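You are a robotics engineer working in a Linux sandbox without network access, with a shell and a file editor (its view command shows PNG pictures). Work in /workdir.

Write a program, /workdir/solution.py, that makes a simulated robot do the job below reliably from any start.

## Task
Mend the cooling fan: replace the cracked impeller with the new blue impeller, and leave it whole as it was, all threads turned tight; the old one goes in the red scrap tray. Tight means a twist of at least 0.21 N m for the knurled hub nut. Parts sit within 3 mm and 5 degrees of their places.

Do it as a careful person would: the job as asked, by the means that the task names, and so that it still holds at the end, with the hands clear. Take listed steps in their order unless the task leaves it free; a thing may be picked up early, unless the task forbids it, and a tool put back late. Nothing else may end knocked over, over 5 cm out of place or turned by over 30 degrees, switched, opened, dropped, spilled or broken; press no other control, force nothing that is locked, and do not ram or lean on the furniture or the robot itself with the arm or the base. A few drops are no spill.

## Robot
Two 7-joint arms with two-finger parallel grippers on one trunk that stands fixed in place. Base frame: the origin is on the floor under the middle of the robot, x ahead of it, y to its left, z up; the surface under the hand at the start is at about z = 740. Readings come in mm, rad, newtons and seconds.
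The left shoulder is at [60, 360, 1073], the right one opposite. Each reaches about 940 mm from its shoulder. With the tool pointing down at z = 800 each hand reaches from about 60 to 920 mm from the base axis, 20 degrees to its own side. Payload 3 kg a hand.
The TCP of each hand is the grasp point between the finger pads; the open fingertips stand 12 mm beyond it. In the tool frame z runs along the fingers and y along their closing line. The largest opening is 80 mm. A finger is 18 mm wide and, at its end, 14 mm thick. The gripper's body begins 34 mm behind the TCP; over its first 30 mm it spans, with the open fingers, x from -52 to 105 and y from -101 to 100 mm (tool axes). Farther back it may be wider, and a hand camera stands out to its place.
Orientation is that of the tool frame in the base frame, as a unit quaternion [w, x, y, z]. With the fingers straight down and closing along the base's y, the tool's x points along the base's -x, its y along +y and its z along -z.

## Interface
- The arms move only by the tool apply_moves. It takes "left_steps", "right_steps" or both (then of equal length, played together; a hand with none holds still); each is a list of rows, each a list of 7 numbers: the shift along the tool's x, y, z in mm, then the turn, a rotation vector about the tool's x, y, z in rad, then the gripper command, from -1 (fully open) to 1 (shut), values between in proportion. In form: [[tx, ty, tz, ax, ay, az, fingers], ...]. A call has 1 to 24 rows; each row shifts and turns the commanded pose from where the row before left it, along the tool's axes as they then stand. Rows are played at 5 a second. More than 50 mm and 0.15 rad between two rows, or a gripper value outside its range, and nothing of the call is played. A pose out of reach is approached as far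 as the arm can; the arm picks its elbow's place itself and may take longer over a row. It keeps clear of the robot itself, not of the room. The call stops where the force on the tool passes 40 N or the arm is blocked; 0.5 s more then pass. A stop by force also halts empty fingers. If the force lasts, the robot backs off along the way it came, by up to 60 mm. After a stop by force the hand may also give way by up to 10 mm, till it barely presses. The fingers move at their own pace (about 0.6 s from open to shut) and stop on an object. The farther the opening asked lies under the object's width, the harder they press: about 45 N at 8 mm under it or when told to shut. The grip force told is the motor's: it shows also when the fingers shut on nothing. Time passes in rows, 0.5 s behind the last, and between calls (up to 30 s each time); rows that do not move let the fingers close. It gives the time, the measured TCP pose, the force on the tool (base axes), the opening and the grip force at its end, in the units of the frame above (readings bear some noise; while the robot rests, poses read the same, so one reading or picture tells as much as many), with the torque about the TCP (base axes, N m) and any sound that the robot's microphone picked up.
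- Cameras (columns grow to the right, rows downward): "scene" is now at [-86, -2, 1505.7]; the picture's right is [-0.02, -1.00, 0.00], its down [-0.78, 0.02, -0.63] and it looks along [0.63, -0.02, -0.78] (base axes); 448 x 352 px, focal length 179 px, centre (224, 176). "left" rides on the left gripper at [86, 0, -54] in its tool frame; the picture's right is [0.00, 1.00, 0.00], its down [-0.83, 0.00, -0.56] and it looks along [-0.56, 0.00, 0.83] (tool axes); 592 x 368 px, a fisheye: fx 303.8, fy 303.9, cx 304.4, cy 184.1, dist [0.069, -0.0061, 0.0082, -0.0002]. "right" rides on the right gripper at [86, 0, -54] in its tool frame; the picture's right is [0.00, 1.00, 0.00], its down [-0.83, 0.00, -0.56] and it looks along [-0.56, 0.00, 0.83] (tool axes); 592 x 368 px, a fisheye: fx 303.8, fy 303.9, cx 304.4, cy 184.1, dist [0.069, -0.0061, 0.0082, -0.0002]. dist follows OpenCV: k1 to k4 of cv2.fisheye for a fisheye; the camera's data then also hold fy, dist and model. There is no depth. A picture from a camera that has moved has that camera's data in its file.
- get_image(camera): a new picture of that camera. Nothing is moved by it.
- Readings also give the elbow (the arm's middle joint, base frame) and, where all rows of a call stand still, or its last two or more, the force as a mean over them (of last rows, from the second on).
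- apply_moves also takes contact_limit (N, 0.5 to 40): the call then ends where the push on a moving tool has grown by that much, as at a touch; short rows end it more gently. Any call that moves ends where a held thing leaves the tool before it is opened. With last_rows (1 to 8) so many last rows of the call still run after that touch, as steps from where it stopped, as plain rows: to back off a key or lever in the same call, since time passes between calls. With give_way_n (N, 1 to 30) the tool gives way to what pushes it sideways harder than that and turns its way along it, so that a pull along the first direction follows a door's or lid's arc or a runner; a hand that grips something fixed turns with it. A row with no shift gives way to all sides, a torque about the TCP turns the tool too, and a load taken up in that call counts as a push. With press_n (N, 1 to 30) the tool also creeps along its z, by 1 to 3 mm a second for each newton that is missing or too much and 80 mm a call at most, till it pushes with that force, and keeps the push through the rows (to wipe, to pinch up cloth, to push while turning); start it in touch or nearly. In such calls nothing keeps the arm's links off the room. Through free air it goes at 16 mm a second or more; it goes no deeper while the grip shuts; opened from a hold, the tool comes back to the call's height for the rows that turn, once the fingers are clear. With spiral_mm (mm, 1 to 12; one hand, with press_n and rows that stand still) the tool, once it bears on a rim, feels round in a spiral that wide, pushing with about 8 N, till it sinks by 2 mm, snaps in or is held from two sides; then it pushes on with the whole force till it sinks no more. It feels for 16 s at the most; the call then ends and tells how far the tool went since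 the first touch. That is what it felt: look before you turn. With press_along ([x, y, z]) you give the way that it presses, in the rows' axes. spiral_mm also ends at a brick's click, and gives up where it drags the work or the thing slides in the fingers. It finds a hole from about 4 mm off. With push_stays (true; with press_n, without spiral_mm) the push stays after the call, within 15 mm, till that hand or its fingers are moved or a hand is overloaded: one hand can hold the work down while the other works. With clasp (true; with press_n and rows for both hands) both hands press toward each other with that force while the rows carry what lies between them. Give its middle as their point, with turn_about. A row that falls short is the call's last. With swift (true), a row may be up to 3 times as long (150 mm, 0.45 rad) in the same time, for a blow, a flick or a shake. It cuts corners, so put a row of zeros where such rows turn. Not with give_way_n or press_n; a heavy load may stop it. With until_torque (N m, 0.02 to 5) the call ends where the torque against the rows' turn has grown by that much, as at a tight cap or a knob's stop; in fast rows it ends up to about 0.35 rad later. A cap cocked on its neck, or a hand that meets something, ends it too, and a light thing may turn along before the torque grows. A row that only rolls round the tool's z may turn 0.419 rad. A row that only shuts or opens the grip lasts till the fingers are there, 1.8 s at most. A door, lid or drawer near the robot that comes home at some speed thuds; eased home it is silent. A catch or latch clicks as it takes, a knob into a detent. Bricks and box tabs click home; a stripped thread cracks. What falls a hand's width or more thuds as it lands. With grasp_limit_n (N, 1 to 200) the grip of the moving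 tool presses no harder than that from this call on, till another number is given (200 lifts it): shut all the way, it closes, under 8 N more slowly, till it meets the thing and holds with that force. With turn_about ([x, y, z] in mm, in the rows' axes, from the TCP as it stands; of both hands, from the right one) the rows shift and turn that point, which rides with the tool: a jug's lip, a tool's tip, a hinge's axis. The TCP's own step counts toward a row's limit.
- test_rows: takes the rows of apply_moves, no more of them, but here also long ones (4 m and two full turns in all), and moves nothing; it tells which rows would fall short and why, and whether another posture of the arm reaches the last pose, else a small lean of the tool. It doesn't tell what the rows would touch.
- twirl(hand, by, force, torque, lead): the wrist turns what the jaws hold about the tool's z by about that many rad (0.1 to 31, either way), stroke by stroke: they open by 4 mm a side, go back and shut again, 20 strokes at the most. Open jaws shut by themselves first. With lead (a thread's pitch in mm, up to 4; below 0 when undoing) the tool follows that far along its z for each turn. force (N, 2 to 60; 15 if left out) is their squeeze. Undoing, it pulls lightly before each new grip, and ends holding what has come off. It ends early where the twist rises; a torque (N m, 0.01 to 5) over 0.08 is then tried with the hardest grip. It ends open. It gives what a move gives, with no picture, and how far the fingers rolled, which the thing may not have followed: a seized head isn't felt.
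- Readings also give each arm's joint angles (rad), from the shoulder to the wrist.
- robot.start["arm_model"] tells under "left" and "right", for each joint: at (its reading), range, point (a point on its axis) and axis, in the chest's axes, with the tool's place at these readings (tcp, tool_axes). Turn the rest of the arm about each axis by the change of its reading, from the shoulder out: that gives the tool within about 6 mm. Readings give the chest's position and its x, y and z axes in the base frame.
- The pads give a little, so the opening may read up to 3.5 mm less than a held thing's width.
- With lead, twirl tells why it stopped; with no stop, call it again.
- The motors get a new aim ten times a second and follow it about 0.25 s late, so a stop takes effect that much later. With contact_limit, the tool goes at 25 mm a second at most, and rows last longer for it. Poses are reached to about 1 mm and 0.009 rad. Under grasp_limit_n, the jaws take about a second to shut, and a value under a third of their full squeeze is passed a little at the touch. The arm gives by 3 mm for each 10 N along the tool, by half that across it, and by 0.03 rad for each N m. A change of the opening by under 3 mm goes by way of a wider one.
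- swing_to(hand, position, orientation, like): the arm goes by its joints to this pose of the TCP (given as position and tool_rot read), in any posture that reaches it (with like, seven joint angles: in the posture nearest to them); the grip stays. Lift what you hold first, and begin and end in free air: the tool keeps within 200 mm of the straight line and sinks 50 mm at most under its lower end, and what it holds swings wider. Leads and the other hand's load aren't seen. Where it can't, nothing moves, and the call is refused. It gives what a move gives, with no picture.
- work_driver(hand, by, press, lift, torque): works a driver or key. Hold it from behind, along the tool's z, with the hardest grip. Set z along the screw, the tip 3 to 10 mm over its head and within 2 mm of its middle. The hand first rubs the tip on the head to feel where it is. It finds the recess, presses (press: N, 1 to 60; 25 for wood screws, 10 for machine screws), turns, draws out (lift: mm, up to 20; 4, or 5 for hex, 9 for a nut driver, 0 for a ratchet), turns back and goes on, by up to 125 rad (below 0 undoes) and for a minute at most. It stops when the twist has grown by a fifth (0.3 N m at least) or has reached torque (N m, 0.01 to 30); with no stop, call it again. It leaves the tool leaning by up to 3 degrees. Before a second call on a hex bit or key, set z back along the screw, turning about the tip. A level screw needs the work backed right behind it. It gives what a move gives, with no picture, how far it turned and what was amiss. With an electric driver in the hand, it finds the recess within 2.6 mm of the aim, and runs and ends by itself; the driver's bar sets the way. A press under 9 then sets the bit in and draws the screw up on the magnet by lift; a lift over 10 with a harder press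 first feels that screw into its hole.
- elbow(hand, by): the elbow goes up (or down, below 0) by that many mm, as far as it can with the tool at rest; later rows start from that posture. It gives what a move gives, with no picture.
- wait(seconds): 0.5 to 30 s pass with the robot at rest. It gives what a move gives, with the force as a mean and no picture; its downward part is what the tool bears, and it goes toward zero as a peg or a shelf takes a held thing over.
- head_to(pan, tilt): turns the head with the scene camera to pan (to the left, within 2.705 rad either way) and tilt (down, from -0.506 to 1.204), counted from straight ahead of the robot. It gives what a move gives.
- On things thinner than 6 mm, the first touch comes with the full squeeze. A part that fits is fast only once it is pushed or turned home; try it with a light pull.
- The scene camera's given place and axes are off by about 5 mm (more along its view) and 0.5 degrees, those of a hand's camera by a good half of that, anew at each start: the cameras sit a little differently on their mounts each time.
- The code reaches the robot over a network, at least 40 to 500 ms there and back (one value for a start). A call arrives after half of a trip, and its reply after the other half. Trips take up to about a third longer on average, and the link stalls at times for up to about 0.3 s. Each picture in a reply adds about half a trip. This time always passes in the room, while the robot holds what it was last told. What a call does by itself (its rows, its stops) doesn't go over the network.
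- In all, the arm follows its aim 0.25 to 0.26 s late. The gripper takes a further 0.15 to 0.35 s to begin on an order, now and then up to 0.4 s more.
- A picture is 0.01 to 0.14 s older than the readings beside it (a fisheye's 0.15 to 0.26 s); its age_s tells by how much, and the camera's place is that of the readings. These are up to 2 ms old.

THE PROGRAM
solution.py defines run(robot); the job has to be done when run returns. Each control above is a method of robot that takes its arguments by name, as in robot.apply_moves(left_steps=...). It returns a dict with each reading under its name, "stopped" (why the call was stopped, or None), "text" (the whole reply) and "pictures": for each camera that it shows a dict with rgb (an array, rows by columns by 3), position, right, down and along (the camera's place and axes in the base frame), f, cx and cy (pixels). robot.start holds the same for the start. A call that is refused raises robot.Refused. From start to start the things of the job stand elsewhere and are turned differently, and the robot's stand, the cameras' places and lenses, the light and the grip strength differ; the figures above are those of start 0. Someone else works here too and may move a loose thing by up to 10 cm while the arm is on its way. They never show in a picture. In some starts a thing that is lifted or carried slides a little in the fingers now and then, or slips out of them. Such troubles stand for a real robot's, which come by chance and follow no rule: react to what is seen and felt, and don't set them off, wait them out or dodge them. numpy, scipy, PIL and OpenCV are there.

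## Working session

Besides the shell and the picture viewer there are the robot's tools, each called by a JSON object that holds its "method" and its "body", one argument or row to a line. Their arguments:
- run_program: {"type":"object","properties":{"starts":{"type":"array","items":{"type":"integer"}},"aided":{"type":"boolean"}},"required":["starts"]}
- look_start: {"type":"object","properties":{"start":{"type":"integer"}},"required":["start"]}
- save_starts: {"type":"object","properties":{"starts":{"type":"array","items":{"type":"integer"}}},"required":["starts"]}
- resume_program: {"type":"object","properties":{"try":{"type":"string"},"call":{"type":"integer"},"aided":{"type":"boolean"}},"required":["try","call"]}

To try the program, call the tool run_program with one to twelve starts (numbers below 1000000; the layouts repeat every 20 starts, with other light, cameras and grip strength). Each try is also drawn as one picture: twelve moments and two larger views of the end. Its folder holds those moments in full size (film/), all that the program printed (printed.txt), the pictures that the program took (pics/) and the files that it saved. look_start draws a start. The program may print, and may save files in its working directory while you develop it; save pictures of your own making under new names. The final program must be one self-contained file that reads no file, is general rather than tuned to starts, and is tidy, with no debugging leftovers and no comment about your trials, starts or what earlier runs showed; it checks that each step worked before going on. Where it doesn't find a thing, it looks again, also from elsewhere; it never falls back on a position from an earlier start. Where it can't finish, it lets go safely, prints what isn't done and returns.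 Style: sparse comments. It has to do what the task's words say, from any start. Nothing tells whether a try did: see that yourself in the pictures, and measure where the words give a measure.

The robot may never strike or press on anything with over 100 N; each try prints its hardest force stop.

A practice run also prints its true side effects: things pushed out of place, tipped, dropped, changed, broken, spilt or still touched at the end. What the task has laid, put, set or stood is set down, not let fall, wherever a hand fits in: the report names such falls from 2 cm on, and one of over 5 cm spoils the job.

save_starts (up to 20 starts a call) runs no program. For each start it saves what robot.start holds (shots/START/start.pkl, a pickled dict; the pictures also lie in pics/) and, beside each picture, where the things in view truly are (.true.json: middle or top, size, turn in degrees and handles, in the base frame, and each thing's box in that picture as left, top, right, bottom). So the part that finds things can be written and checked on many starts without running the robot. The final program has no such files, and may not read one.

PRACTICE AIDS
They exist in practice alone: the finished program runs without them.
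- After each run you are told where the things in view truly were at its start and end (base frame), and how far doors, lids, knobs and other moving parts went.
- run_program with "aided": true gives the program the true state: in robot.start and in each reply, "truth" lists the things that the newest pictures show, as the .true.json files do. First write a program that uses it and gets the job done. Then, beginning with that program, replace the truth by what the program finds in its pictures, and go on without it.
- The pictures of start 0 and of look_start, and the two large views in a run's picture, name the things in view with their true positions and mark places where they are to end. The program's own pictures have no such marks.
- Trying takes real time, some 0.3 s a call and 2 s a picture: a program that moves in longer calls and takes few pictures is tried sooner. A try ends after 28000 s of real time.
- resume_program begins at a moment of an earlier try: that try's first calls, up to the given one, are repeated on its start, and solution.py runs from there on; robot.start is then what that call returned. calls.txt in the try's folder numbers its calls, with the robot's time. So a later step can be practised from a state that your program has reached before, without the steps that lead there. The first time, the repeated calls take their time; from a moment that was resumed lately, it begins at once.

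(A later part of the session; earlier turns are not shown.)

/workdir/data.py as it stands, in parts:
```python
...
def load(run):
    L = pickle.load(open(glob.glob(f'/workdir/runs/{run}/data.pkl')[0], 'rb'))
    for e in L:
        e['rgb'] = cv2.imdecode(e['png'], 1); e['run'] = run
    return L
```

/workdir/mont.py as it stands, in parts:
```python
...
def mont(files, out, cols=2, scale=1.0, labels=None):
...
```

```bash
cd /workdir; ls; ls src runs; cat src/motion.py
```

```text
base.py
cam.py
data.py
e1.py
e10.py
e11.py
e12.py
e13.py
e14.py
e15.py
e2.py
e3.py
e4.py
e5.py
e6.py
e7.py
e8.py
e9.py
geo1.py
geo2.py
geo3.py
geo4.py
geo5.py
kin.py
lib.py
mk.sh
mont.py
mounts.pkl
mounts2.pkl
mounts3.pkl
pics
runs
shots
solution.py
src
start0
t1.py
t2.py
t3.py
v
runs:
002_start0
003_start0
004_start0
005_start0
006_start0
007_start0
008_start0
009_start0
010_start0
011_start0
012_start0
013_start0
014_start0
015_start0
016_start0
017_start0
018_start0
019_start0
020_start3
021_start3
022_start3
023_start13
023_start14
023_start3
024_start3
025_start1
025_start11
025_start14
025_start19
025_start2
025_start5
025_start7
025_start8

src:
aided.py
dev.py
motion.py
vision.py
x1.py
x2.py
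import cv2
import numpy as np
from scipy.ndimage import gaussian_filter1d
from scipy.optimize import least_squares
from scipy.spatial.transform import Rotation

UP = np.array([0.0, 0.0, 1.0])
TABLE = 740.0


class Trouble(Exception):
    pass


class Lost(Trouble):
    pass


def turn(*vector):
    return Rotation.from_rotvec(vector).as_matrix()


def pointing_down(yaw, pitch=0.0):
    return turn(0, 0, yaw) @ turn(0, pitch, 0) @ np.diag([-1.0, 1.0, -1.0])


def wrap(angle, period=2 * np.pi):
    return (angle + period / 2) % period - period / 2


def heading(angle):
    return np.array([np.cos(angle), np.sin(angle)])


def at(xy, z):
    return np.array([xy[0], xy[1], z], float)


class Arm:
    def __init__(self, robot, name):
        self.robot, self.name = robot, name
        self.side = 1 if name == "left" else -1
        self.fingers = -1.0
        self.held_width = None
        self.read(robot.start)

    def read(self, reply):
        self.reply = reply
        w, x, y, z = reply[self.name + "_tool_rot"]
        self.axes = Rotation.from_quat([x, y, z, w]).as_matrix()
        self.place = np.array(reply[self.name + "_position"], float)
        self.width = reply[self.name + "_grip_width"]
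        self.force = np.array(reply.get(self.name + "_mean force", reply[self.name + "_wrist_force"]))
        self.twist = reply[self.name + "_ft_torque"][2]
        # The last joint tells which whole turn the yaw is on.
        rough = self.bearing(self.place) + self.side * reply[self.name + "_joint angles"][6]
        self.yaw = rough + wrap(np.arctan2(-self.axes[0, 1], self.axes[1, 1]) - rough)
        self.pitch = np.arcsin(np.clip(self.axes[2, 0], -1, 1))

    def bearing(self, point):
        return np.arctan2(point[1] - 360 * self.side, point[0] - 60)

    def play(self, steps, **options):
        """Plays rows of six numbers; tells whether they were cut short."""
        self.heard = ""
        for first in range(0, len(steps), 24):
            rows = [[float(v) for v in step] + [self.fingers] for step in steps[first:first + 24]]
            self.read(self.robot.apply_moves(**{self.name + "_steps": rows}, **options))
            note(self, options)  #dbg
            self.heard += " ".join(line for line in self.reply["text"].split("\n") if line.startswith("heard"))
            if self.held_width and self.width < self.held_width - 8:
                self.held_width = None
                raise Lost("a part slipped out of the %s hand" % self.name)
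            if self.reply["stopped"] or "out of reach" in self.reply["text"]:
                return True
        return False

    def go(self, goal, yaw=None, pitch=0.0, step=40.0, **options):
        yaw = self.yaw if yaw is None else yaw
        shift = goal - self.place
        swing = np.hypot(yaw - self.yaw, pitch - self.pitch)
        count = int(max(np.linalg.norm(shift) / step, swing / 0.13)) + 1
        steps, axes = [], self.axes
        for part in np.arange(1, count + 1) / count:
            after = pointing_down(self.yaw + (yaw - self.yaw) * part, self.pitch + (pitch - self.pitch) * part)
            steps.append([*(axes.T @ shift / count), *Rotation.from_matrix(axes.T @ after).as_rotvec()])
            axes = after
        return self.play(steps, **options)

    def reach(self, goal, yaw=None, pitch=0.0, within=None, step=40.0):
        """A move through free air, repeated until it is as exact as asked."""
        yaw = self.yaw if yaw is None else yaw
        for _ in range(5):
            self.go(goal, yaw, pitch, step)
            miss = self.place - goal
            if np.linalg.norm(miss) < 8 and (within is None or np.hypot(*miss[:2]) < within and abs(miss[2]) < 1.2):
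                return
        if np.linalg.norm(miss) > 8:
            raise Trouble("the %s hand can't get to %s" % (self.name, goal.round()))

    def shift(self, vector, step=10.0, **options):
        count = int(np.linalg.norm(vector) / step) + 1
        return self.play([[*(self.axes.T @ vector / count), 0, 0, 0]] * count, **options)

    def lower(self, z, limit=3.0, step=2.0):
        """Sinks to z; tells whether it touched something on the way."""
        return self.shift((z - self.place[2]) * UP, step, contact_limit=limit)

    def rise(self, z, step=25.0):
        if z > self.place[2]:
            self.shift((z - self.place[2]) * UP, step)

    def roll(self, angle, step=0.4, **options):
        """Clockwise from above for an angle over zero."""
        count = int(abs(angle) / step) + 1
        return self.play([[0, 0, 0, 0, 0, angle / count]] * count, **options)

    def rest(self, rows=1, **options):
        return self.play([[0] * 6] * rows, **options)

    def open(self, width):
        self.held_width = None
        self.fingers = 1 - width / 40
        self.rest()

    def shut(self, squeeze=200):
        self.fingers = 1.0
        self.rest(grasp_limit_n=squeeze)

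    def retire(self):
        self.rise(900)
        self.reach(at((470, 430 * self.side), 960), 0.0)
```

```bash
cd /workdir; cat src/vision.py; cat src/dev.py; cat src/aided.py
```

```text
class View:
    """A picture and its camera. mount is the camera's small shift and turn from its given place."""

    def __init__(self, picture, mount=np.zeros(6)):
        self.picture, self.mount = picture, mount
        self.rgb = np.asarray(picture["rgb"], np.float32)

    def frame(self):
        axes = np.array([self.picture[key] for key in ("right", "down", "along")]).T
        return self.picture["position"] + axes @ self.mount[:3], axes @ turn(*self.mount[3:])

    def project(self, points):
        origin, axes = self.frame()
        x, y, z = np.moveaxis((points - origin) @ axes, -1, 0)
        lens = self.picture
        if lens.get("model") == "fisheye":
            off_axis = np.hypot(x, y) + 1e-9
            angle = np.arctan2(off_axis, z)
            scale = angle * np.polyval([*lens["dist"][::-1], 1], angle ** 2) / off_axis
        else:
            scale = 1 / np.maximum(z, 1e-3)
        return np.stack([lens["cx"] + lens["f"] * x * scale, lens["cy"] + lens.get("fy", lens["f"]) * y * scale], -1)

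    def sample(self, pixels):
        return cv2.remap(self.rgb, pixels.astype(np.float32), None, cv2.INTER_LINEAR, borderMode=cv2.BORDER_REPLICATE)

    def shows(self, pixels, margin=2):
        return ((pixels > margin) & (pixels < np.array(self.rgb.shape[1::-1]) - 1 - margin)).all(-1)


class Line:
    """A curve on a part. Its tint is stronger to its left, seen from above, or along it for a wire."""

    def __init__(self, points, ahead, tint, wire=False, behind=()):
        self.points, self.ahead, self.tint, self.wire, self.behind = points, ahead, np.array(tint), wire, behind


def ring(radius, height, tint, count=90, **options):
    def points(angles):
        return np.stack([radius * np.cos(angles), radius * np.sin(angles), np.full(count, height)], -1)
    angles = np.arange(count) * 2 * np.pi / count
    return Line(points(angles), points(angles + 0.01), tint, **options)


def attitude(pose):
    return turn(pose[3], pose[4], 0) @ turn(0, 0, pose[5])


def placed(pose, points):
    return points @ attitude(pose).T + pose[:3]


def trace(view, line, pose, reach):
    """Looks across a line for its edge: its points in sight, the pixels found, their normals and contrast."""
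    points = line.points
    pixels = view.project(placed(pose, points))
    along = view.project(placed(pose, line.ahead)) - pixels
    along /= np.linalg.norm(along, axis=1, keepdims=True) + 1e-9
    keep = view.shows(pixels, 5)
    eye = (view.frame()[0] - pose[:3]) @ attitude(pose)
    for radius, height in line.behind:
        crossing = eye + (points - eye) * ((height - eye[2]) / (points[:, 2:] - eye[2]))
        keep &= np.hypot(*crossing[:, :2].T) > radius
    points, pixels, along = points[keep], pixels[keep], along[keep]
    normals = along[:, ::-1] * [-1, 1]
    if not len(points):
        return points, pixels, normals, np.zeros(0)
    steps = np.arange(-reach - 6, reach + 6.1, 0.5)
    across = pixels[:, None] + steps[:, None] * normals[:, None]
    profile = sum(view.sample(across + side * along[:, None]) for side in (-1.2, 0, 1.2)) @ line.tint / 3
    if line.wire:
        response = gaussian_filter1d(profile, 2, axis=1) - gaussian_filter1d(profile, 6, axis=1)
    else:
        response = -6 * gaussian_filter1d(profile, 2, axis=1, order=1)
    best = 12 + np.argmax((response * np.exp(-0.5 * (steps / reach / 1.2) ** 2))[:, 12:-12], axis=1)
    rows = np.arange(len(best))
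    best += np.argmax(response[rows[:, None], best[:, None] + [-1, 0, 1]], axis=1) - 1
    before, peak, after = (response[rows, best + k] for k in (-1, 0, 1))
    offset = steps[best] + 0.25 * (before - after) / np.minimum(before - 2 * peak + after, -1e-6)
    contrast = np.where((peak >= before) & (peak >= after), peak, 0)
    return points, pixels + offset[:, None] * normals, normals, contrast
import pickle, time
LOG = []
TRUTH = {}
SHORT = {'fan housing': 'housing', 'finger guard': 'guard', 'knurled hub nut': 'nut', 'cracked impeller': 'old', 'blue impeller': 'new', 'red scrap tray': 'tray'}
def dbg(*a):
    print(*[np.round(x, 2) if isinstance(x, (np.ndarray, float, np.floating)) else x for x in a])
LAST = {}
def note(arm, options):
    LAST.update(arm.reply)
    for l in arm.reply['text'].split('\n'):
        if l.startswith(('left_', 'right_', 'chest', 'head', 'time', 'left joints', 'right joints', 'stops so far')) or 'changed by as much as was asked' in l or not l.strip(): continue
        print('   ##', arm.name, arm.reply['time'], arm.place.round(1), l[:200])
def record(label, reply, camera):
    p = reply['pictures'][camera]
    T = {SHORT[t['name']]: t for t in reply.get('truth', []) if t['name'] in SHORT and 'centre' in t}
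    TRUTH.update(T)
    e = {k: v for k, v in p.items() if k != 'rgb'}
    e.update(label=label, camera=camera, png=cv2.imencode('.png', p['rgb'])[1], truth=T, time=LAST.get('time', 0))
    for h in ('left', 'right'):
        for k in ('position', 'tool_rot', 'grip_width'): e[h + '_' + k] = LAST.get(h + '_' + k)
    LOG.append(e)
def dump():
    pickle.dump(LOG, open('data.pkl', 'wb'))
def tell(tag, arm=None, part=None):
    s = '; '.join(f"{k} {[int(v) for v in t['centre']]} {t['yaw']:.0f} t{t['tilt']}" for k, t in LOG[-1]['truth'].items())
    if part and part in LOG[-1]['truth']:
        t = LOG[-1]['truth'][part]
        s = f"INHAND {part} {(arm.axes.T @ (np.array(t['centre']) - arm.place)).round(1)} yaw {wrap(t['yaw'] - np.degrees(arm.yaw), 360):.0f} tilt {t['tilt']} w {arm.width}"
    print(f"[{LOG[-1]['time']:.0f}] {tag}: {s}")
class Job:
    def __init__(s, robot):
        s.robot = robot; s.left = Arm(robot, 'left'); s.right = Arm(robot, 'right')
    def pic(s, arm, label, part=None, quiet=False):
        cam = arm.name if arm else 'scene'
        d = s.robot.get_image(camera=cam); record(label, d, cam)
        if not quiet: tell(label, arm, part)
    def xy(s, name): return np.array(TRUTH[name]['centre'][:2], float)
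    def look(s, arm, name, z, yaw, label, back=20, pitch=0.0, part=None, quiet=True):
        for i in range(3):
            c = s.xy(name)
            arm.reach(at(c - back * heading(yaw), z), yaw, pitch); s.pic(arm, label, part, quiet)
            if np.linalg.norm(s.xy(name) - c) < 6: break
            print('MOVED', name, c, s.xy(name))
    def spot(s, prefer, radius, fan_gap):
        best = None
        for x in range(340, 700, 10):
            for y in range(-350, 400, 10):
                p = np.array([x, y], float)
                clear = min(np.linalg.norm(p - s.xy('housing')) - fan_gap, np.linalg.norm(p - s.xy('new')) - 70 - radius, np.linalg.norm(p - s.xy('tray')) - 127 - radius, x - 300 - radius, np.linalg.norm(p - s.xy('guard')) - 91 - radius)
                cost = np.linalg.norm(p - prefer) - 20 * min(clear, 0)
                if best is None or cost < best[0]: best = cost, p
        return best[1]
    def grasp(s, arm, name, hover, z, yaw, opening, width, label):
        arm.open(opening)
        for i in range(3):
            c = s.xy(name); arm.reach(at(c, hover), yaw, within=0.7); s.pic(arm, label + '_hover', quiet=True)
            if np.linalg.norm(s.xy(name) - c) < 3: break
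            print('MOVED', name, c, s.xy(name))
        hit = arm.lower(z, step=4); arm.shut(); arm.held_width = width
        s.pic(arm, label + '_held', name); dbg('  hit', hit, arm.place, arm.reply[arm.name + '_grip_force'])
    def work(s):
        L, R = s.left, s.right
        s.pic(None, 'scene0'); L.retire(); R.retire(); s.pic(None, 'scene1')
        for A in (R, L):
            k = -A.side
            for yaw, z, back, pitch in ((0, 930, 20, 0), (0, 860, 0, 0), (90, 860, 0, 0), (90, 930, 20, 0), (180, 930, 20, 0), (180, 860, 0, 0)):
                s.look(A, 'housing', z, np.radians(k * yaw), 'calib', back if not pitch else -70, pitch)
            if A is R: R.retire()
        best = None
        for phi in np.radians(np.arange(155, 201, 5)):
            u = heading(phi); v = heading(phi + np.pi / 2); c = s.xy('housing')
            pts = np.array([c + 140 * u + k * v for k in range(-100, 101, 20)] + [c + 195 * u])
            clear = min(np.linalg.norm(pts - s.xy('new'), axis=1).min() - 69, np.linalg.norm(pts - s.xy('tray'), axis=1).min() - 127, 25) - 10 * abs(phi - 3.05)
            if best is None or clear > best[0]: best = clear, phi
        phi = best[1]; u = heading(phi); dbg('phi', np.degrees(phi), best[0]); lift_yaw = phi - 2 * np.pi
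        s.grasp(L, 'guard', 850, 825, lift_yaw, 52, 35, 'guard_on_fan')
        c = L.place[:2].copy(); tilt = np.radians(48)
        R.shut(); R.reach(at(c + 230 * u + [0, -120], 900), phi, 0.3); R.reach(at(c + 170 * u, 830), phi, tilt); R.reach(at(c + 130 * u, 795), phi, tilt)
        s.pic(R, 'holder', quiet=True)
        hit = R.go(at(c + 104 * u, 760), phi, tilt, contact_limit=4); dbg('holder', hit, R.place, R.reply['right_joint angles'])
        hit = R.go(at(c + 100 * u, 757), phi, tilt, contact_limit=4)
        hit = R.go(at(c + 84 * u, 756), phi, tilt, step=2, contact_limit=4); dbg('holder', hit, R.place, (R.place[:2] - c) @ u)
        L.read(R.reply)
        for i in range(10):
            L.shift(1.5 * UP); R.read(L.reply); dbg('  pull', L.place, L.force, R.place, R.force)
            if 'pop' in L.heard: break
        s.pic(L, 'guard_popped', 'guard'); tell('popped')
        R.read(L.reply); R.go(at(c + 130 * u, 795), phi, tilt); R.reach(at(c + 170 * u, 830), phi, tilt); R.reach(at(c + 230 * u + [0, -120], 900), phi, 0.3); R.open(44); R.retire()
        L.read(R.reply); L.rise(860); s.pic(L, 'guard_lifted', 'guard')
        park = s.spot(s.xy('housing') + [-120, 190], 115, 215); dbg('park', park)
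        L.reach(at(park, 860), -np.pi / 2); s.pic(L, 'guard_carried', 'guard')
        L.reach(at(park, 800), -np.pi / 2); s.pic(L, 'guard_low', 'guard')
        hit = L.lower(765); dbg('set', hit, L.place); L.open(52); L.rise(870); s.pic(L, 'guard_parked'); L.retire()
        # nut off
        hi = R.bearing(s.xy('housing')) + np.radians(180); lo = hi - 1.5 * np.pi
        s.look(R, 'housing', 925, 0.0, 'housing_old', quiet=False)
        R.reach(at(s.xy('housing'), 825), lo, within=0.6); s.pic(R, 'nut_hover'); R.lower(806.5, step=4)
        for i in range(14):
            if i:
                R.fingers = -0.1; R.play([[0] * 6] + [[0, 0, 0, 0, 0, (R.yaw - lo) / 12]] * 12); e = R.place - at(s.xy('housing'), 806.5)
                if i % 2 == 0: s.pic(R, 'nut_around', quiet=i % 4 != 0)
                R.reach(at(s.xy('housing'), 806.5), within=0.7)
            else: e = 0
            R.fingers = 1; stop = R.play([[0] * 6] + [[0, 0, 0, 0, 0, (R.yaw - hi) / 12]] * 12, press_n=5, give_way_n=2, grasp_limit_n=25); dbg('undo', i, e, stop, R.place, R.width, R.twist, R.force)
            if i >= 6:
                R.rest(); z = R.place[2]; f = R.force; stuck = R.shift(8 * UP, 1.5, contact_limit=4); dbg('  pull', stuck, R.place[2] - z, f, R.force)
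                if not stuck: break
        R.shut(); R.held_width = 26.6; R.rise(835); s.pic(R, 'nut_lifted', 'nut'); tell('after nut')
        park = s.spot(s.xy('housing') + [-170, -130], 50, 205); dbg('park', park)
        R.reach(at(park, 835), np.pi / 2); s.pic(R, 'nut_carried', 'nut'); R.reach(at(park, 775)); s.pic(R, 'nut_low', 'nut')
        hit = R.lower(745); dbg('set', hit, R.place); R.open(44); R.rise(830); s.pic(R, 'nut_parked')
        # old out
        R.rise(880); s.look(R, 'tray', 930, 0.0, 'tray', quiet=False)
        s.look(R, 'housing', 925, 0.0, 'housing_old')
        s.grasp(R, 'old', 830, 790, 0.0, 64, 51, 'old_on_fan')
        R.rise(855, 10); s.pic(R, 'old_lifted', 'old')
        s.look(R, 'tray', 855, 0.0, 'old_over_tray', 0, part='old', quiet=False)
        R.reach(at(s.xy('tray'), 810)); s.pic(R, 'old_low', 'old'); hit = R.lower(760); dbg('set', hit, R.place); R.open(70); R.rise(880); s.pic(R, 'old_in_tray'); R.retire()
        # new in
        s.pic(None, 'scene2'); L.read(R.reply)
        s.look(L, 'housing', 925, 0.0, 'housing_empty')
        s.look(L, 'new', 880, 0.0, 'new_on_table', quiet=False)
        s.grasp(L, 'new', 815, 774, 0.0, 68, 51, 'new_on_table')
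        L.rise(855, 15); s.pic(L, 'new_lifted', 'new')
        s.look(L, 'housing', 880, 0.0, 'new_over_fan', 0, part='new', quiet=False)
        off = s.xy('new') - L.place[:2]
        L.reach(at(s.xy('housing') - off, 845), 0.0, within=0.4); s.pic(L, 'new_above_shaft', 'new')
        hit = L.lower(780); dbg('insert', hit, L.place)
        if L.place[2] > 810:
            L.rest(2, press_n=4, spiral_mm=4); dbg('spiral', L.place); hit = L.lower(775); dbg('insert', hit, L.place)
        s.pic(L, 'new_seated', 'new'); L.open(68); L.rise(870); s.pic(L, 'new_released'); L.retire()
        # nut on
        R.read(L.reply); s.look(R, 'nut', 850, 0.0, 'nut_on_table', quiet=False)
        s.grasp(R, 'nut', 790, 754.5, 0.0, 50, 26.6, 'nut_on_table')
        R.rise(840, 15); s.pic(R, 'nut_lifted', 'nut')
        hi = R.bearing(s.xy('housing')) + np.radians(180); lo = hi - 1.5 * np.pi
        s.look(R, 'housing', 880, hi, 'nut_over_fan', 0, part='nut', quiet=False)
        off = s.xy('nut') - R.place[:2]
        R.reach(at(s.xy('housing') - off, 826), hi, within=0.4); s.pic(R, 'nut_above_shaft', 'nut')
        hit = R.lower(800); dbg('nut touch', hit, R.place); s.pic(R, 'nut_on_shaft', 'nut')
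        if R.place[2] - 7.5 > 804:
            R.rest(2, press_n=4, spiral_mm=3); dbg('spiral', R.place)
        R.held_width = None
        for i in range(14):
            if i:
                R.fingers = -0.1; R.play([[0] * 6] + [[0, 0, 0, 0, 0, (R.yaw - hi) / 12]] * 12); e = R.place - at(s.xy('housing'), 806.5)
                if i % 2 == 0: s.pic(R, 'nut_around', quiet=i % 4 != 0)
                R.reach(at(s.xy('housing'), 806.5), within=0.7)
            else: e = 0
            R.fingers = 1; stop = R.play([[0] * 6] + [[0, 0, 0, 0, 0, (R.yaw - lo) / 14]] * 14, press_n=5, give_way_n=2, grasp_limit_n=25, until_torque=0.12); dbg('do', i, e, stop, R.place, R.width, R.twist, np.degrees(hi - R.yaw))
            if stop: break
        R.open(44); s.pic(R, 'nut_around'); R.reach(at(s.xy('housing'), 806.5), hi - 2, within=0.6); R.shut(); y0 = R.yaw
        R.rest(2, press_n=8); tw = []
        for j in range(30):
            R.play([[0, 0, 0, 0, 0, 0.025]] + [[0] * 6], press_n=8); tw.append((float(round(np.degrees(y0 - R.yaw), 1)), R.twist))
            if np.mean([t[1] for t in tw[-2:]]) > 0.31: break
        dbg('tighten', tw, R.place); s.pic(R, 'nut_tight'); R.open(44); R.rise(870); s.pic(R, 'nut_done'); R.retire()
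        # guard on
        L.read(R.reply); s.look(L, 'housing', 925, 0.0, 'housing_new')
        s.look(L, 'guard', 885, -np.pi / 2, 'guard_on_table', quiet=False)
        s.grasp(L, 'guard', 805, 776.5, -np.pi / 2, 52, 35, 'guard_on_table')
        L.rise(860, 15); s.pic(L, 'guard_lifted', 'guard')
        s.look(L, 'housing', 880, lift_yaw, 'guard_over_fan', 0, part='guard', quiet=False)
        off = s.xy('guard') - L.place[:2]
        L.reach(at(s.xy('housing') - off, 850), lift_yaw, within=0.4); s.pic(L, 'guard_above_fan', 'guard')
        hit = L.lower(815, 6); dbg('guard down', hit, L.place, L.heard); s.pic(L, 'guard_seated', 'guard')
        z = L.place[2]; stuck = L.shift(6 * UP, 1.0, contact_limit=3); dbg('  pull', stuck, L.place[2] - z, L.force); L.shift((z - L.place[2]) * UP)
        L.open(52); s.look(L, 'housing', 930, lift_yaw, 'final', quiet=False); L.retire(); s.pic(None, 'scene3')

def run(robot):
    try: Job(robot).work()
    except Trouble as e:
        print('TROUBLE', e); j = robot.get_image(camera='scene'); record('trouble', j, 'scene'); tell('trouble')
        for c in ('left', 'right'): record('trouble', robot.get_image(camera=c), c)
    finally: dump()
```

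```bash
cd /workdir; cat lib.py data.py geo4.py geo5.py; cat src/x2.py; nproc; free -g
```

```text
exec(open('/workdir/src/motion.py').read()); exec(open('/workdir/src/vision.py').read())
from data import load
from mont import mont
np.set_printoptions(precision=2, suppress=True, linewidth=170)
BOTTOM={'guard':18.5,'housing':29.5,'nut':7,'new':16,'old':16}
def true_pose(e,name):
    t=e['truth'][name]; return np.array([*t['centre'][:2],t['centre'][2]-BOTTOM[name],0,0,np.radians(t['yaw'])])
def draw(view,shape,pose,found=None,scale=2):
    im=cv2.resize(view.rgb.astype(np.uint8)[:,:,::-1],None,fx=scale,fy=scale,interpolation=cv2.INTER_CUBIC)
    for l in shape:
        p,uv,n,c=trace(view,l,pose,3)
        for q in view.project(placed(pose,p)): cv2.circle(im,tuple(np.round((q+0.5)*scale-0.5).astype(int)),1,(0,0,255),-1)
    return im
import pickle, cv2, numpy as np, glob
def load(run):
    L = pickle.load(open(glob.glob(f'/workdir/runs/{run}/data.pkl')[0], 'rb'))
    for e in L:
        e['rgb'] = cv2.imdecode(e['png'], 1); e['run'] = run
    return L
from lib import *
import pickle
GREY=(0.5,-1,0.5); LIGHT=(1/3,)*3
RIM=[ring(90.5,9.1,GREY,behind=[(90.5,0),(86,-46)])]
WIRES=[ring(r,z,LIGHT,wire=True,behind=[(19,37),(19,28)]) for r,z in ((28,19.6),(37.5,19.4),(47,19.2),(56.5,18.9),(66,16.2),(75.5,12.05))]
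def gather(v,shape,pose,reach):
    P=[];U=[];N=[]
    for l in shape:
        p,uv,n,c=trace(v,l,pose,reach); k=c>0.4*np.percentile(c,75); P.append(p[k]);U.append(uv[k]);N.append(n[k])
    return map(np.concatenate,(P,U,N))
M={}
for s in (1,2,5,7,8,11,14,19):
    L=load(f'025_start{s}/'[:-1]+'/..'[:0]) if False else None
    import glob
    L=pickle.load(open(f'runs/025_start{s}/data.pkl','rb'))
    for e in L: e['rgb']=cv2.imdecode(e['png'],1)
    es=[e for e in L if e['label']=='calib']; views=[View(e) for e in es]
    x=np.r_[np.zeros(6),es[0]['truth']['guard']['centre'][:2]]
    for shape,reach in ((RIM,25),(RIM,10),(RIM+WIRES,5),(RIM+WIRES,3),(RIM+WIRES,2)):
        m=[]
        for v in views: v.mount=x[:6]; m.append(list(gather(v,shape,np.r_[x[6:8],789,0,0,0],reach)))
        def res(x):
            out=[]
            for v,(p,uv,n) in zip(views,m):
                v.mount=x[:6]; out.append(((v.project(p+[x[6],x[7],789])-uv)*n).sum(1))
            r=np.concatenate(out); sc=max(reach/6,0.4)
            return np.r_[np.sign(r)*np.sqrt(np.log1p((r/sc)**2))*0.3,x[:3]/3,x[3:6]/0.005]
        x=least_squares(res,x,x_scale='jac').x
    print(s,es[0]['camera'],x[:3],np.degrees(x[3:6]),x[6:],es[0]['truth']['guard']['centre']); M[s]=x[:6]
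    out=[]
    for e in L:
        if e['label'] in('early','calib','late'):
            v=View(e,x[:6]); d=np.r_[x[6:8],789]
            for reach in (5,2):
                p,uv,n=gather(v,RIM+WIRES,np.r_[d,0,0,0],reach); r=least_squares(lambda d:((v.project(p+d)-uv)*n).sum(1),d,loss='cauchy',f_scale=0.4); d=r.x
            out.append(f"{e['label'][0]}{(d-np.r_[x[6:8],789]).round(1)}")
    print('   ',' '.join(out))
pickle.dump(M,open('mounts3.pkl','wb'))
from lib import *
import pickle
GREY=(0.5,-1,0.5); LIGHT=(1/3,)*3
RIM=[ring(90.5,9.1,GREY,behind=[(90.5,0),(86,-46)])]
WIRES=[ring(r,z,LIGHT,wire=True,behind=[(19,37),(19,28)]) for r,z in ((28,19.6),(37.5,19.4),(47,19.2),(56.5,18.9),(66,16.2),(75.5,12.05))]
def gather(v,shape,pose,reach):
    P=[];U=[];N=[]
    for l in shape:
        p,uv,n,c=trace(v,l,pose,reach); k=c>0.4*np.percentile(c,75); P.append(p[k]);U.append(uv[k]);N.append(n[k])
    return map(np.concatenate,(P,U,N))
def tool(e):
    w,x,y,z=e[e['camera']+'_tool_rot']; return np.array(e[e['camera']+'_position']),Rotation.from_quat([x,y,z,w]).as_matrix()
for s in (8,19):
    for e in load(f'025_start{s}'):
        if e['label']=='calib':
            p,R=tool(e); print(s,R.T@(e['position']-p),R.T@e['along'])
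M=pickle.load(open('mounts2.pkl','rb'))
for run in ('023_start3','023_start13'):
  for e in load(run):
    if e['label'].startswith('guard') and 'guard' in e['truth']:
        v=View(e,M[run,'left']); t=true_pose(e,'guard')[:3]; d=t.copy()
        for reach in (10,5,2):
            p,uv,n=gather(v,RIM+WIRES,np.r_[d,0,0,0],reach); r=least_squares(lambda d:((v.project(p+d)-uv)*n).sum(1),d,loss='cauchy',f_scale=reach/5); d=r.x
        p,R=tool(e); print(run,e['label'].ljust(22),'err',d-t,'tool',R.T@(d-p),'true tool',R.T@(t-p),'yaw',np.degrees(np.arctan2(-R[0,1],R[1,1])).round())
def run(robot):
    L, R = Arm(robot, 'left'), Arm(robot, 'right')
    def pic(arm, label): record(label, robot.get_image(camera=arm.name if arm else 'scene'), arm.name if arm else 'scene')
    try:
        pic(None, 'scene0'); L.retire(); R.retire(); pic(None, 'scene1')
        fan = np.array(TRUTH['housing']['centre'][:2])
        A = L if fan[1] > 0 else R
        b = A.bearing(fan)
        for i, (yaw, z, back) in enumerate(((60, 925, 20), (-30, 855, 0), (-30, 925, 20), (-120, 925, 20), (-120, 855, 0), (-190, 855, 0), (-190, 925, 20))):
            yaw = b + A.side * np.radians(yaw)
            A.reach(at(fan - back * heading(yaw), z), yaw); p0 = A.place
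            if i in (1, 3): pic(A, 'early')
            A.rest(); p1 = A.place; pic(A, 'calib')
            if i in (1, 3): A.rest(2); pic(A, 'late'); dbg(p1 - p0, A.place - p1)
        A.retire()
        c = np.array(TRUTH['new']['centre'][:2]); b = L.bearing(c)
        for yaw, z, back in ((0, 880, 20), (0, 815, 0), (-90, 815, 0), (-180, 815, 0), (-180, 880, 20)):
            yaw = b + np.radians(yaw); L.reach(at(c - back * heading(yaw), z), yaw); L.rest(); pic(L, 'new')
        L.retire(); c = np.array(TRUTH['tray']['centre'][:2]); yaw = R.bearing(c); R.reach(at(c - 30 * heading(yaw), 930), yaw); R.rest(); pic(R, 'tray')
    except Trouble as e: print(e)
    finally: dump()
2
               total        used        free      shared  buff/cache   available
Mem:               3           0           3           0           0           3
Swap:              0           0           0
```

View /workdir/start0/pics/000_scene.png

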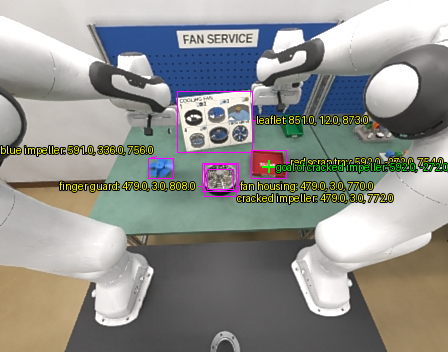

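```bash
cd /workdir; cat mont.py; python -c "
from lib import *
L=load('023_start3')
for i,e in enumerate(L): print(i,e['label'],e['camera'],e['time'], e[e['camera']+'_position'] if e['camera']!='scene' else '')
print({k:v for k,v in L[3].items() if k not in('png','rgb')})
"; ls runs/023_start3; head -50 runs/023_start3/printed.txt
```

```text
import sys, cv2, numpy as np
def mont(files, out, cols=2, scale=1.0, labels=None):
    ims=[cv2.imread(f) if isinstance(f,str) else f for f in files]
    ims=[cv2.resize(i,None,fx=scale,fy=scale,interpolation=cv2.INTER_CUBIC if scale>1 else cv2.INTER_AREA) for i in ims]
    h=max(i.shape[0] for i in ims); w=max(i.shape[1] for i in ims)
    rows=(len(ims)+cols-1)//cols
    M=np.zeros((rows*h,cols*w,3),np.uint8)
    for k,i in enumerate(ims):
        r,c=divmod(k,cols); M[r*h:r*h+i.shape[0],c*w:c*w+i.shape[1]]=i
        if labels: cv2.putText(M,str(labels[k]),(c*w+3,r*h+14),0,0.5,(0,255,255),1)
    cv2.imwrite(out,M)
if __name__=='__main__':
    mont(sys.argv[4:],sys.argv[1],int(sys.argv[2]),float(sys.argv[3]),[f.split('/')[-1] for f in sys.argv[4:]])
0 scene0 scene 0 
1 scene1 scene 4.8 
2 calib right 8.1 [596.5, -59.0, 928.4]
3 calib right 9.8 [614.5, -60.3, 859.4]
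4 calib right 13.8 [614.3, -60.1, 859.9]
5 calib right 15.4 [614.4, -80.5, 930.8]
6 calib right 19.4 [635.8, -59.8, 928.8]
7 calib right 21.3 [614.7, -59.8, 859.6]
8 calib left 33.1 [594.0, -60.2, 927.2]
9 calib left 34.8 [616.1, -59.7, 861.5]
10 calib left 38.7 [615.3, -60.2, 859.6]
11 calib left 40.3 [614.9, -38.5, 929.4]
12 calib left 44.2 [635.0, -61.2, 930.0]
13 calib left 45.9 [614.2, -60.0, 861.5]
14 guard_on_fan_hover left 48.9 [615.0, -59.6, 849.2]
15 guard_on_fan_held left 53.5 [614.9, -60.0, 824.8]
16 holder right 66.4 [485.4, -47.7, 796.5]
17 guard_popped left 75.3 [615.5, -59.9, 829.0]
18 guard_lifted left 89.0 [615.0, -60.1, 859.4]
19 guard_carried left 93.2 [479.4, 130.9, 859.5]
20 guard_low left 94.8 [480.1, 129.5, 801.1]
21 guard_parked left 102.2 [479.1, 129.9, 870.1]
22 housing_old right 110.1 [593.6, -58.8, 925.6]
23 nut_hover right 116.4 [614.8, -60.2, 824.9]
24 nut_around right 139.3 [613.6, -60.9, 805.2]
25 nut_around right 161.5 [613.2, -60.7, 805.6]
26 nut_around right 184.7 [612.2, -60.9, 803.9]
27 nut_around right 212.3 [611.3, -61.1, 807.7]
28 nut_lifted right 226.0 [611.5, -60.8, 835.1]
29 nut_carried right 230.6 [440.0, -189.4, 835.2]
30 nut_low right 232.3 [439.4, -190.2, 775.0]
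31 nut_parked right 239.4 [439.8, -189.5, 829.4]
32 tray right 244.7 [591.1, -314.1, 931.1]
33 housing_old right 248.1 [590.9, -60.1, 925.4]
34 old_on_fan_hover right 253.1 [611.9, -60.5, 829.6]
35 old_on_fan_held right 258.2 [611.1, -60.4, 789.9]
36 old_lifted right 260.9 [611.5, -60.9, 854.4]
37 old_over_tray right 264.4 [608.5, -311.2, 857.1]
38 old_low right 266.2 [609.5, -312.0, 809.7]
39 old_in_tray right 275.1 [608.8, -312.2, 879.0]
40 scene2 scene 278.5 
41 housing_empty left 282.4 [592.7, -59.9, 926.0]
42 new_on_table left 285.1 [637.6, 187.5, 878.2]
43 new_on_table_hover left 292.2 [659.6, 187.9, 815.4]
44 new_on_table_held left 297.6 [659.3, 187.2, 772.9]
45 new_lifted left 300.0 [659.2, 187.6, 855.9]
46 new_over_fan left 302.7 [612.5, -59.6, 877.8]
47 new_above_shaft left 308.4 [612.4, -59.8, 844.8]
48 new_seated left 316.4 [611.9, -59.5, 789.1]
49 new_released left 319.8 [612.4, -59.4, 869.8]
50 nut_on_table right 328.1 [420.5, -190.6, 850.6]
51 nut_on_table_hover right 331.7 [439.4, -189.7, 789.7]
52 nut_on_table_held right 336.8 [439.8, -190.4, 754.1]
53 nut_lifted right 339.2 [439.2, -190.0, 839.7]
54 nut_over_fan right 347.2 [611.9, -59.4, 879.2]
55 nut_above_shaft right 353.0 [611.9, -58.8, 825.4]
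56 nut_on_shaft right 356.1 [612.1, -59.2, 811.7]
57 nut_around right 394.7 [614.5, -60.5, 803.5]
58 nut_around right 417.1 [613.1, -60.1, 803.6]
59 nut_around right 441.4 [612.6, -59.3, 802.6]
60 nut_around right 466.1 [612.7, -59.4, 801.4]
61 nut_around right 473.7 [612.5, -58.6, 806.4]
62 nut_tight right 504.1 [613.3, -57.5, 805.2]
63 nut_done right 508.1 [613.6, -58.3, 866.0]
64 housing_new left 516.3 [591.6, -56.4, 924.6]
65 guard_on_table left 520.9 [482.0, 149.8, 884.6]
66 guard_on_table_hover left 524.7 [481.3, 129.5, 805.6]
67 guard_on_table_held left 529.5 [481.1, 129.6, 776.9]
68 guard_lifted left 532.0 [481.0, 129.4, 859.8]
69 guard_over_fan left 536.0 [613.0, -58.1, 880.6]
70 guard_above_fan left 541.7 [613.5, -57.6, 849.8]
71 guard_seated left 546.0 [613.5, -58.2, 826.2]
72 final left 551.7 [634.1, -60.3, 929.5]
73 scene3 scene 558.8 
{'position': array([528.8, -59.5, 914.1]), 'right': array([0., 1., 0.]), 'down': array([ 0.83, -0.  ,  0.56]), 'along': array([ 0.56,  0.  , -0.83]), 'f': 303.8, 'cx': 304.4, 'cy': 184.1, 'fy': 303.9, 'dist': array([ 0.07, -0.01,  0.01, -0.  ]), 'model': 'fisheye', 'age_s': 0.187, 'label': 'calib', 'camera': 'right', 'truth': {'housing': {'name': 'fan housing', 'centre': [615.0, -60.0, 770.0], 'size': [172.0, 172.0, 59.0], 'yaw': -78.0, 'tilt': 0, 'foot_top_z': [740.0, 799.0]}, 'new': {'name': 'blue impeller', 'centre': [659.0, 188.0, 756.0], 'size': [137.0, 137.0, 32.0], 'yaw': 98.0, 'tilt': 0, 'foot_top_z': [740.0, 772.0]}, 'nut': {'name': 'knurled hub nut', 'centre': [615.0, -60.0, 795.0], 'size': [28.0, 28.0, 14.0], 'yaw': -78.0, 'tilt': 0, 'foot_top_z': [788.0, 802.0]}, 'guard': {'name': 'finger guard', 'centre': [615.0, -60.0, 808.0], 'size': [181.0, 181.0, 37.0], 'yaw': -78.0, 'tilt': 0, 'foot_top_z': [789.0, 826.0]}, 'old':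 {'name': 'cracked impeller', 'centre': [615.0, -60.0, 772.0], 'size': [137.0, 137.0, 32.0], 'yaw': -78.0, 'tilt': 0, 'foot_top_z': [756.0, 788.0]}, 'tray': {'name': 'red scrap tray', 'centre': [609.0, -312.0, 754.0], 'size': [180.0, 180.0, 28.0], 'yaw': -103.0, 'tilt': 0, 'foot_top_z': [740.0, 768.0]}}, 'time': 9.8, 'left_position': [470.0, 429.9, 959.3], 'left_tool_rot': [0.0, 0.0, 1.0, 0.0], 'left_grip_width': 79.9, 'right_position': [614.5, -60.3, 859.4], 'right_tool_rot': [-0.002, 0.001, 1.0, 0.003], 'right_grip_width': 79.9, 'run': '023_start3'}
calls.txt
data.pkl
film
film.png
pics
printed.txt
solution.py
[0] scene0: housing [615, -60, 770] -78 t0; new [659, 188, 756] 98 t0; nut [615, -60, 795] -78 t0; guard [615, -60, 808] -78 t0; old [615, -60, 772] -78 t0; tray [609, -312, 754] -103 t0
[5] scene1: housing [615, -60, 770] -78 t0; new [659, 188, 756] 98 t0; nut [615, -60, 795] -78 t0; guard [615, -60, 808] -78 t0; old [615, -60, 772] -78 t0; tray [609, -312, 754] -103 t0
phi 175.0 24.96
[54] guard_on_fan_held: INHAND guard [ 0.1 -0.  16.8] yaw 107 tilt 0 w 35.2
  hit False [614.9 -60.  824.8] 45.0
holder False [510.3 -51.1 759.9] [-0.157, 0.812, 0.819, 2.286, -2.224, 1.056, -0.696]
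holder True [520.5 -51.6 756.9] 94.77
  pull [615.2 -59.9 824.8] [ 0.9  0.4 -3.7] [520.4 -51.7 756.9] [ 0.   0.2 -0.2]
  pull [614.9 -59.7 824.7] [-0.8  0.1 -7.9] [520.3 -51.6 756.9] [ 0.  -0.2  0.6]
   ## left 75.3 [615.5 -59.9 829. ] heard: pop
  pull [615.5 -59.9 829. ] [-0.6  0.  -1. ] [520.5 -51.7 757. ] [1.6 0.3 0. ]
[75] guard_popped: INHAND guard [ 0.5  0.1 17. ] yaw 107 tilt 0 w 35.2
[75] popped: housing [615, -60, 770] -78 t0; new [659, 188, 756] 98 t0; nut [615, -60, 795] -78 t0; guard [616, -60, 812] -78 t0; old [615, -60, 772] -78 t0; tray [609, -312, 754] -103 t0
[89] guard_lifted: INHAND guard [ 0.  -0.1 17.4] yaw 107 tilt 0 w 35.2
park [480. 130.]
[93] guard_carried: INHAND guard [ 0.1 -0.4 16.5] yaw 107 tilt 0 w 35.2
[95] guard_low: INHAND guard [ 0.5 -0.1 17.1] yaw 107 tilt 0 w 35.2
set True [480.5 128.7 775.6]
[102] guard_parked: housing [615, -60, 770] -78 t0; new [659, 188, 756] 98 t0; nut [615, -60, 795] -78 t0; guard [481, 129, 758] 17 t0; old [615, -60, 772] -78 t0; tray [609, -312, 754] -103 t0
[110] housing_old: housing [615, -60, 770] -78 t0; new [659, 188, 756] 98 t0; nut [615, -60, 795] -78 t0; guard [481, 129, 758] 17 t0; old [615, -60, 772] -78 t0; tray [609, -312, 754] -103 t0
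[116] nut_hover: housing [615, -60, 770] -78 t0; new [659, 188, 756] 98 t0; nut [615, -60, 795] -78 t0; guard [481, 129, 758] 17 t0; old [615, -60, 772] -78 t0; tray [609, -312, 754] -103 t0
undo 0 0 False [614.1 -59.9 806.9] 26.5 0.02 [-0.9  1.3  5.9]
undo 1 [-0.9 -1.1 -1.6] False [613.1 -60.4 806.4] 26.6 0.05 [-1.7 -1.5  5.4]
undo 2 [-1.4 -0.9 -1.3] False [613.7 -59.8 807.2] 26.6 0.01 [-2.   0.8  5. ]
undo 3 [-1.   0.2 -1.2] False [613.  -59.6 807.5] 26.6 0.02 [ 0.4 -0.3  4.6]
[162] nut_around: housing [614, -60, 770] -77 t0; new [659, 188, 756] 98 t0; nut [614, -60, 799] -78 t0; guard [481, 129, 758] 17 t0; old [614, -60, 772] -77 t0; tray [609, -312, 754] -103 t0
undo 4 [-0.8 -0.7 -0.9] False [613.3 -60.  806.7] 26.8 0.07 [-1.5 -1.6  4.6]
undo 5 [-1.   0.5 -2.4] False [612.6 -60.3 807.8] 26.7 -0.01 [-1.5 -1.5  4.2]
undo 6 [-1.8 -0.9 -2.6] False [612.5 -58.9 809.2] 26.6 0.01 [-1.2  1.   3.6]
  pull True -0.1 [-0.78  0.48  3.88] [-0.9 -0.1  0.3]
undo 7 [-1.2  0.2  2.1] False [611.8 -60.  807.9] 26.7 0.02 [-1.3 -0.5  3.8]
  pull True 0.0 [-2.19 -1.45  4.47] [-1.5 -1.   1.1]
[212] nut_around: housing [612, -60, 770] -76 t0; new [659, 188, 756] 98 t0; nut [612, -60, 802] -77 t0; guard [481, 129, 758] 17 t0; old [612, -60, 772] -76 t0; tray [609, -312, 754] -103 t0
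undo 8 [-1.7 -1.1  1.2] False [611.9 -60.  805.8] 26.8 0.06 [ 0.5 -0.6  2.6]
  pull False 5.1 [-0.6   0.48  4.2 ] [-0.4  1.  -0.5]
[226] nut_lifted: INHAND nut [ 0.8 -0.5  3.1] yaw -15 tilt 0 w 26.4
[226] after nut: housing [612, -60, 770] -76 t0; new [659, 188, 756] 98 t0; nut [612, -60, 832] -166 t0; guard [481, 129, 758] 17 t0; old [612, -60, 772] -76 t0; tray [609, -312, 754] -103 t0
park [ 440. -190.]
[231] nut_carried: INHAND nut [0.6 0.  3.2] yaw -15 tilt 0 w 26.4
[232] nut_low: INHAND nut [0.8 0.4 4. ] yaw -15 tilt 0 w 26.4
set True [ 439.7 -189.   752.3]
[239] nut_parked: housing [612, -60, 770] -76 t0; new [659, 188, 756] 98 t0; nut [440, -190, 747] 75 t0; guard [481, 129, 758] 17 t0; old [612, -60, 772] -76 t0; tray [609, -312, 754] -103 t0
[245] tray: housing [612, -60, 770] -76 t0; new [659, 188, 756] 98 t0; nut [440, -190, 747] 75 t0; guard [481, 129, 758] 17 t0; old [612, -60, 772] -76 t0; tray [609, -312, 754] -103 t0
[258] old_on_fan_held: INHAND old [-0.9  0.3 17.9] yaw -76 tilt 0 w 50.8
  hit False [611.1 -60.4 789.9] 45.5
[261] old_lifted: INHAND old [-0.5 -0.2 18.4] yaw -76 tilt 0 w 50.8
[264] old_over_tray: INHAND old [-0.5  0.3 18.1] yaw -76 tilt 0 w 50.8
[266] old_low: INHAND old [-0.5 -0.1 17.7] yaw -76 tilt 0 w 50.8
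set True [ 609.5 -311.5  777.8]
[275] old_in_tray: housing [612, -60, 770] -76 t0; new [659, 188, 756] 98 t0; nut [440, -190, 747] 75 t0; guard [481, 129, 758] 17 t0; old [610, -312, 760] -76 t0; tray [609, -312, 754] -103 t0
```

```bash
cd /workdir; python -c "
from lib import *
L=load('023_start3')
I=[22,23,24,28,33,34,36,41,42,43,45,46]
mont([L[i]['rgb'][:,:,::-1].copy() for i in I],'v/a.png',3,1.0,[f'{i} '+L[i]['label'] for i in I])
I=[47,48,49,50,51,53,54,55,63,64,69,70]
mont([L[i]['rgb'][:,:,::-1].copy() for i in I],'v/b.png',3,1.0,[f'{i} '+L[i]['label'] for i in I])
"
```

```text
(no output)
```

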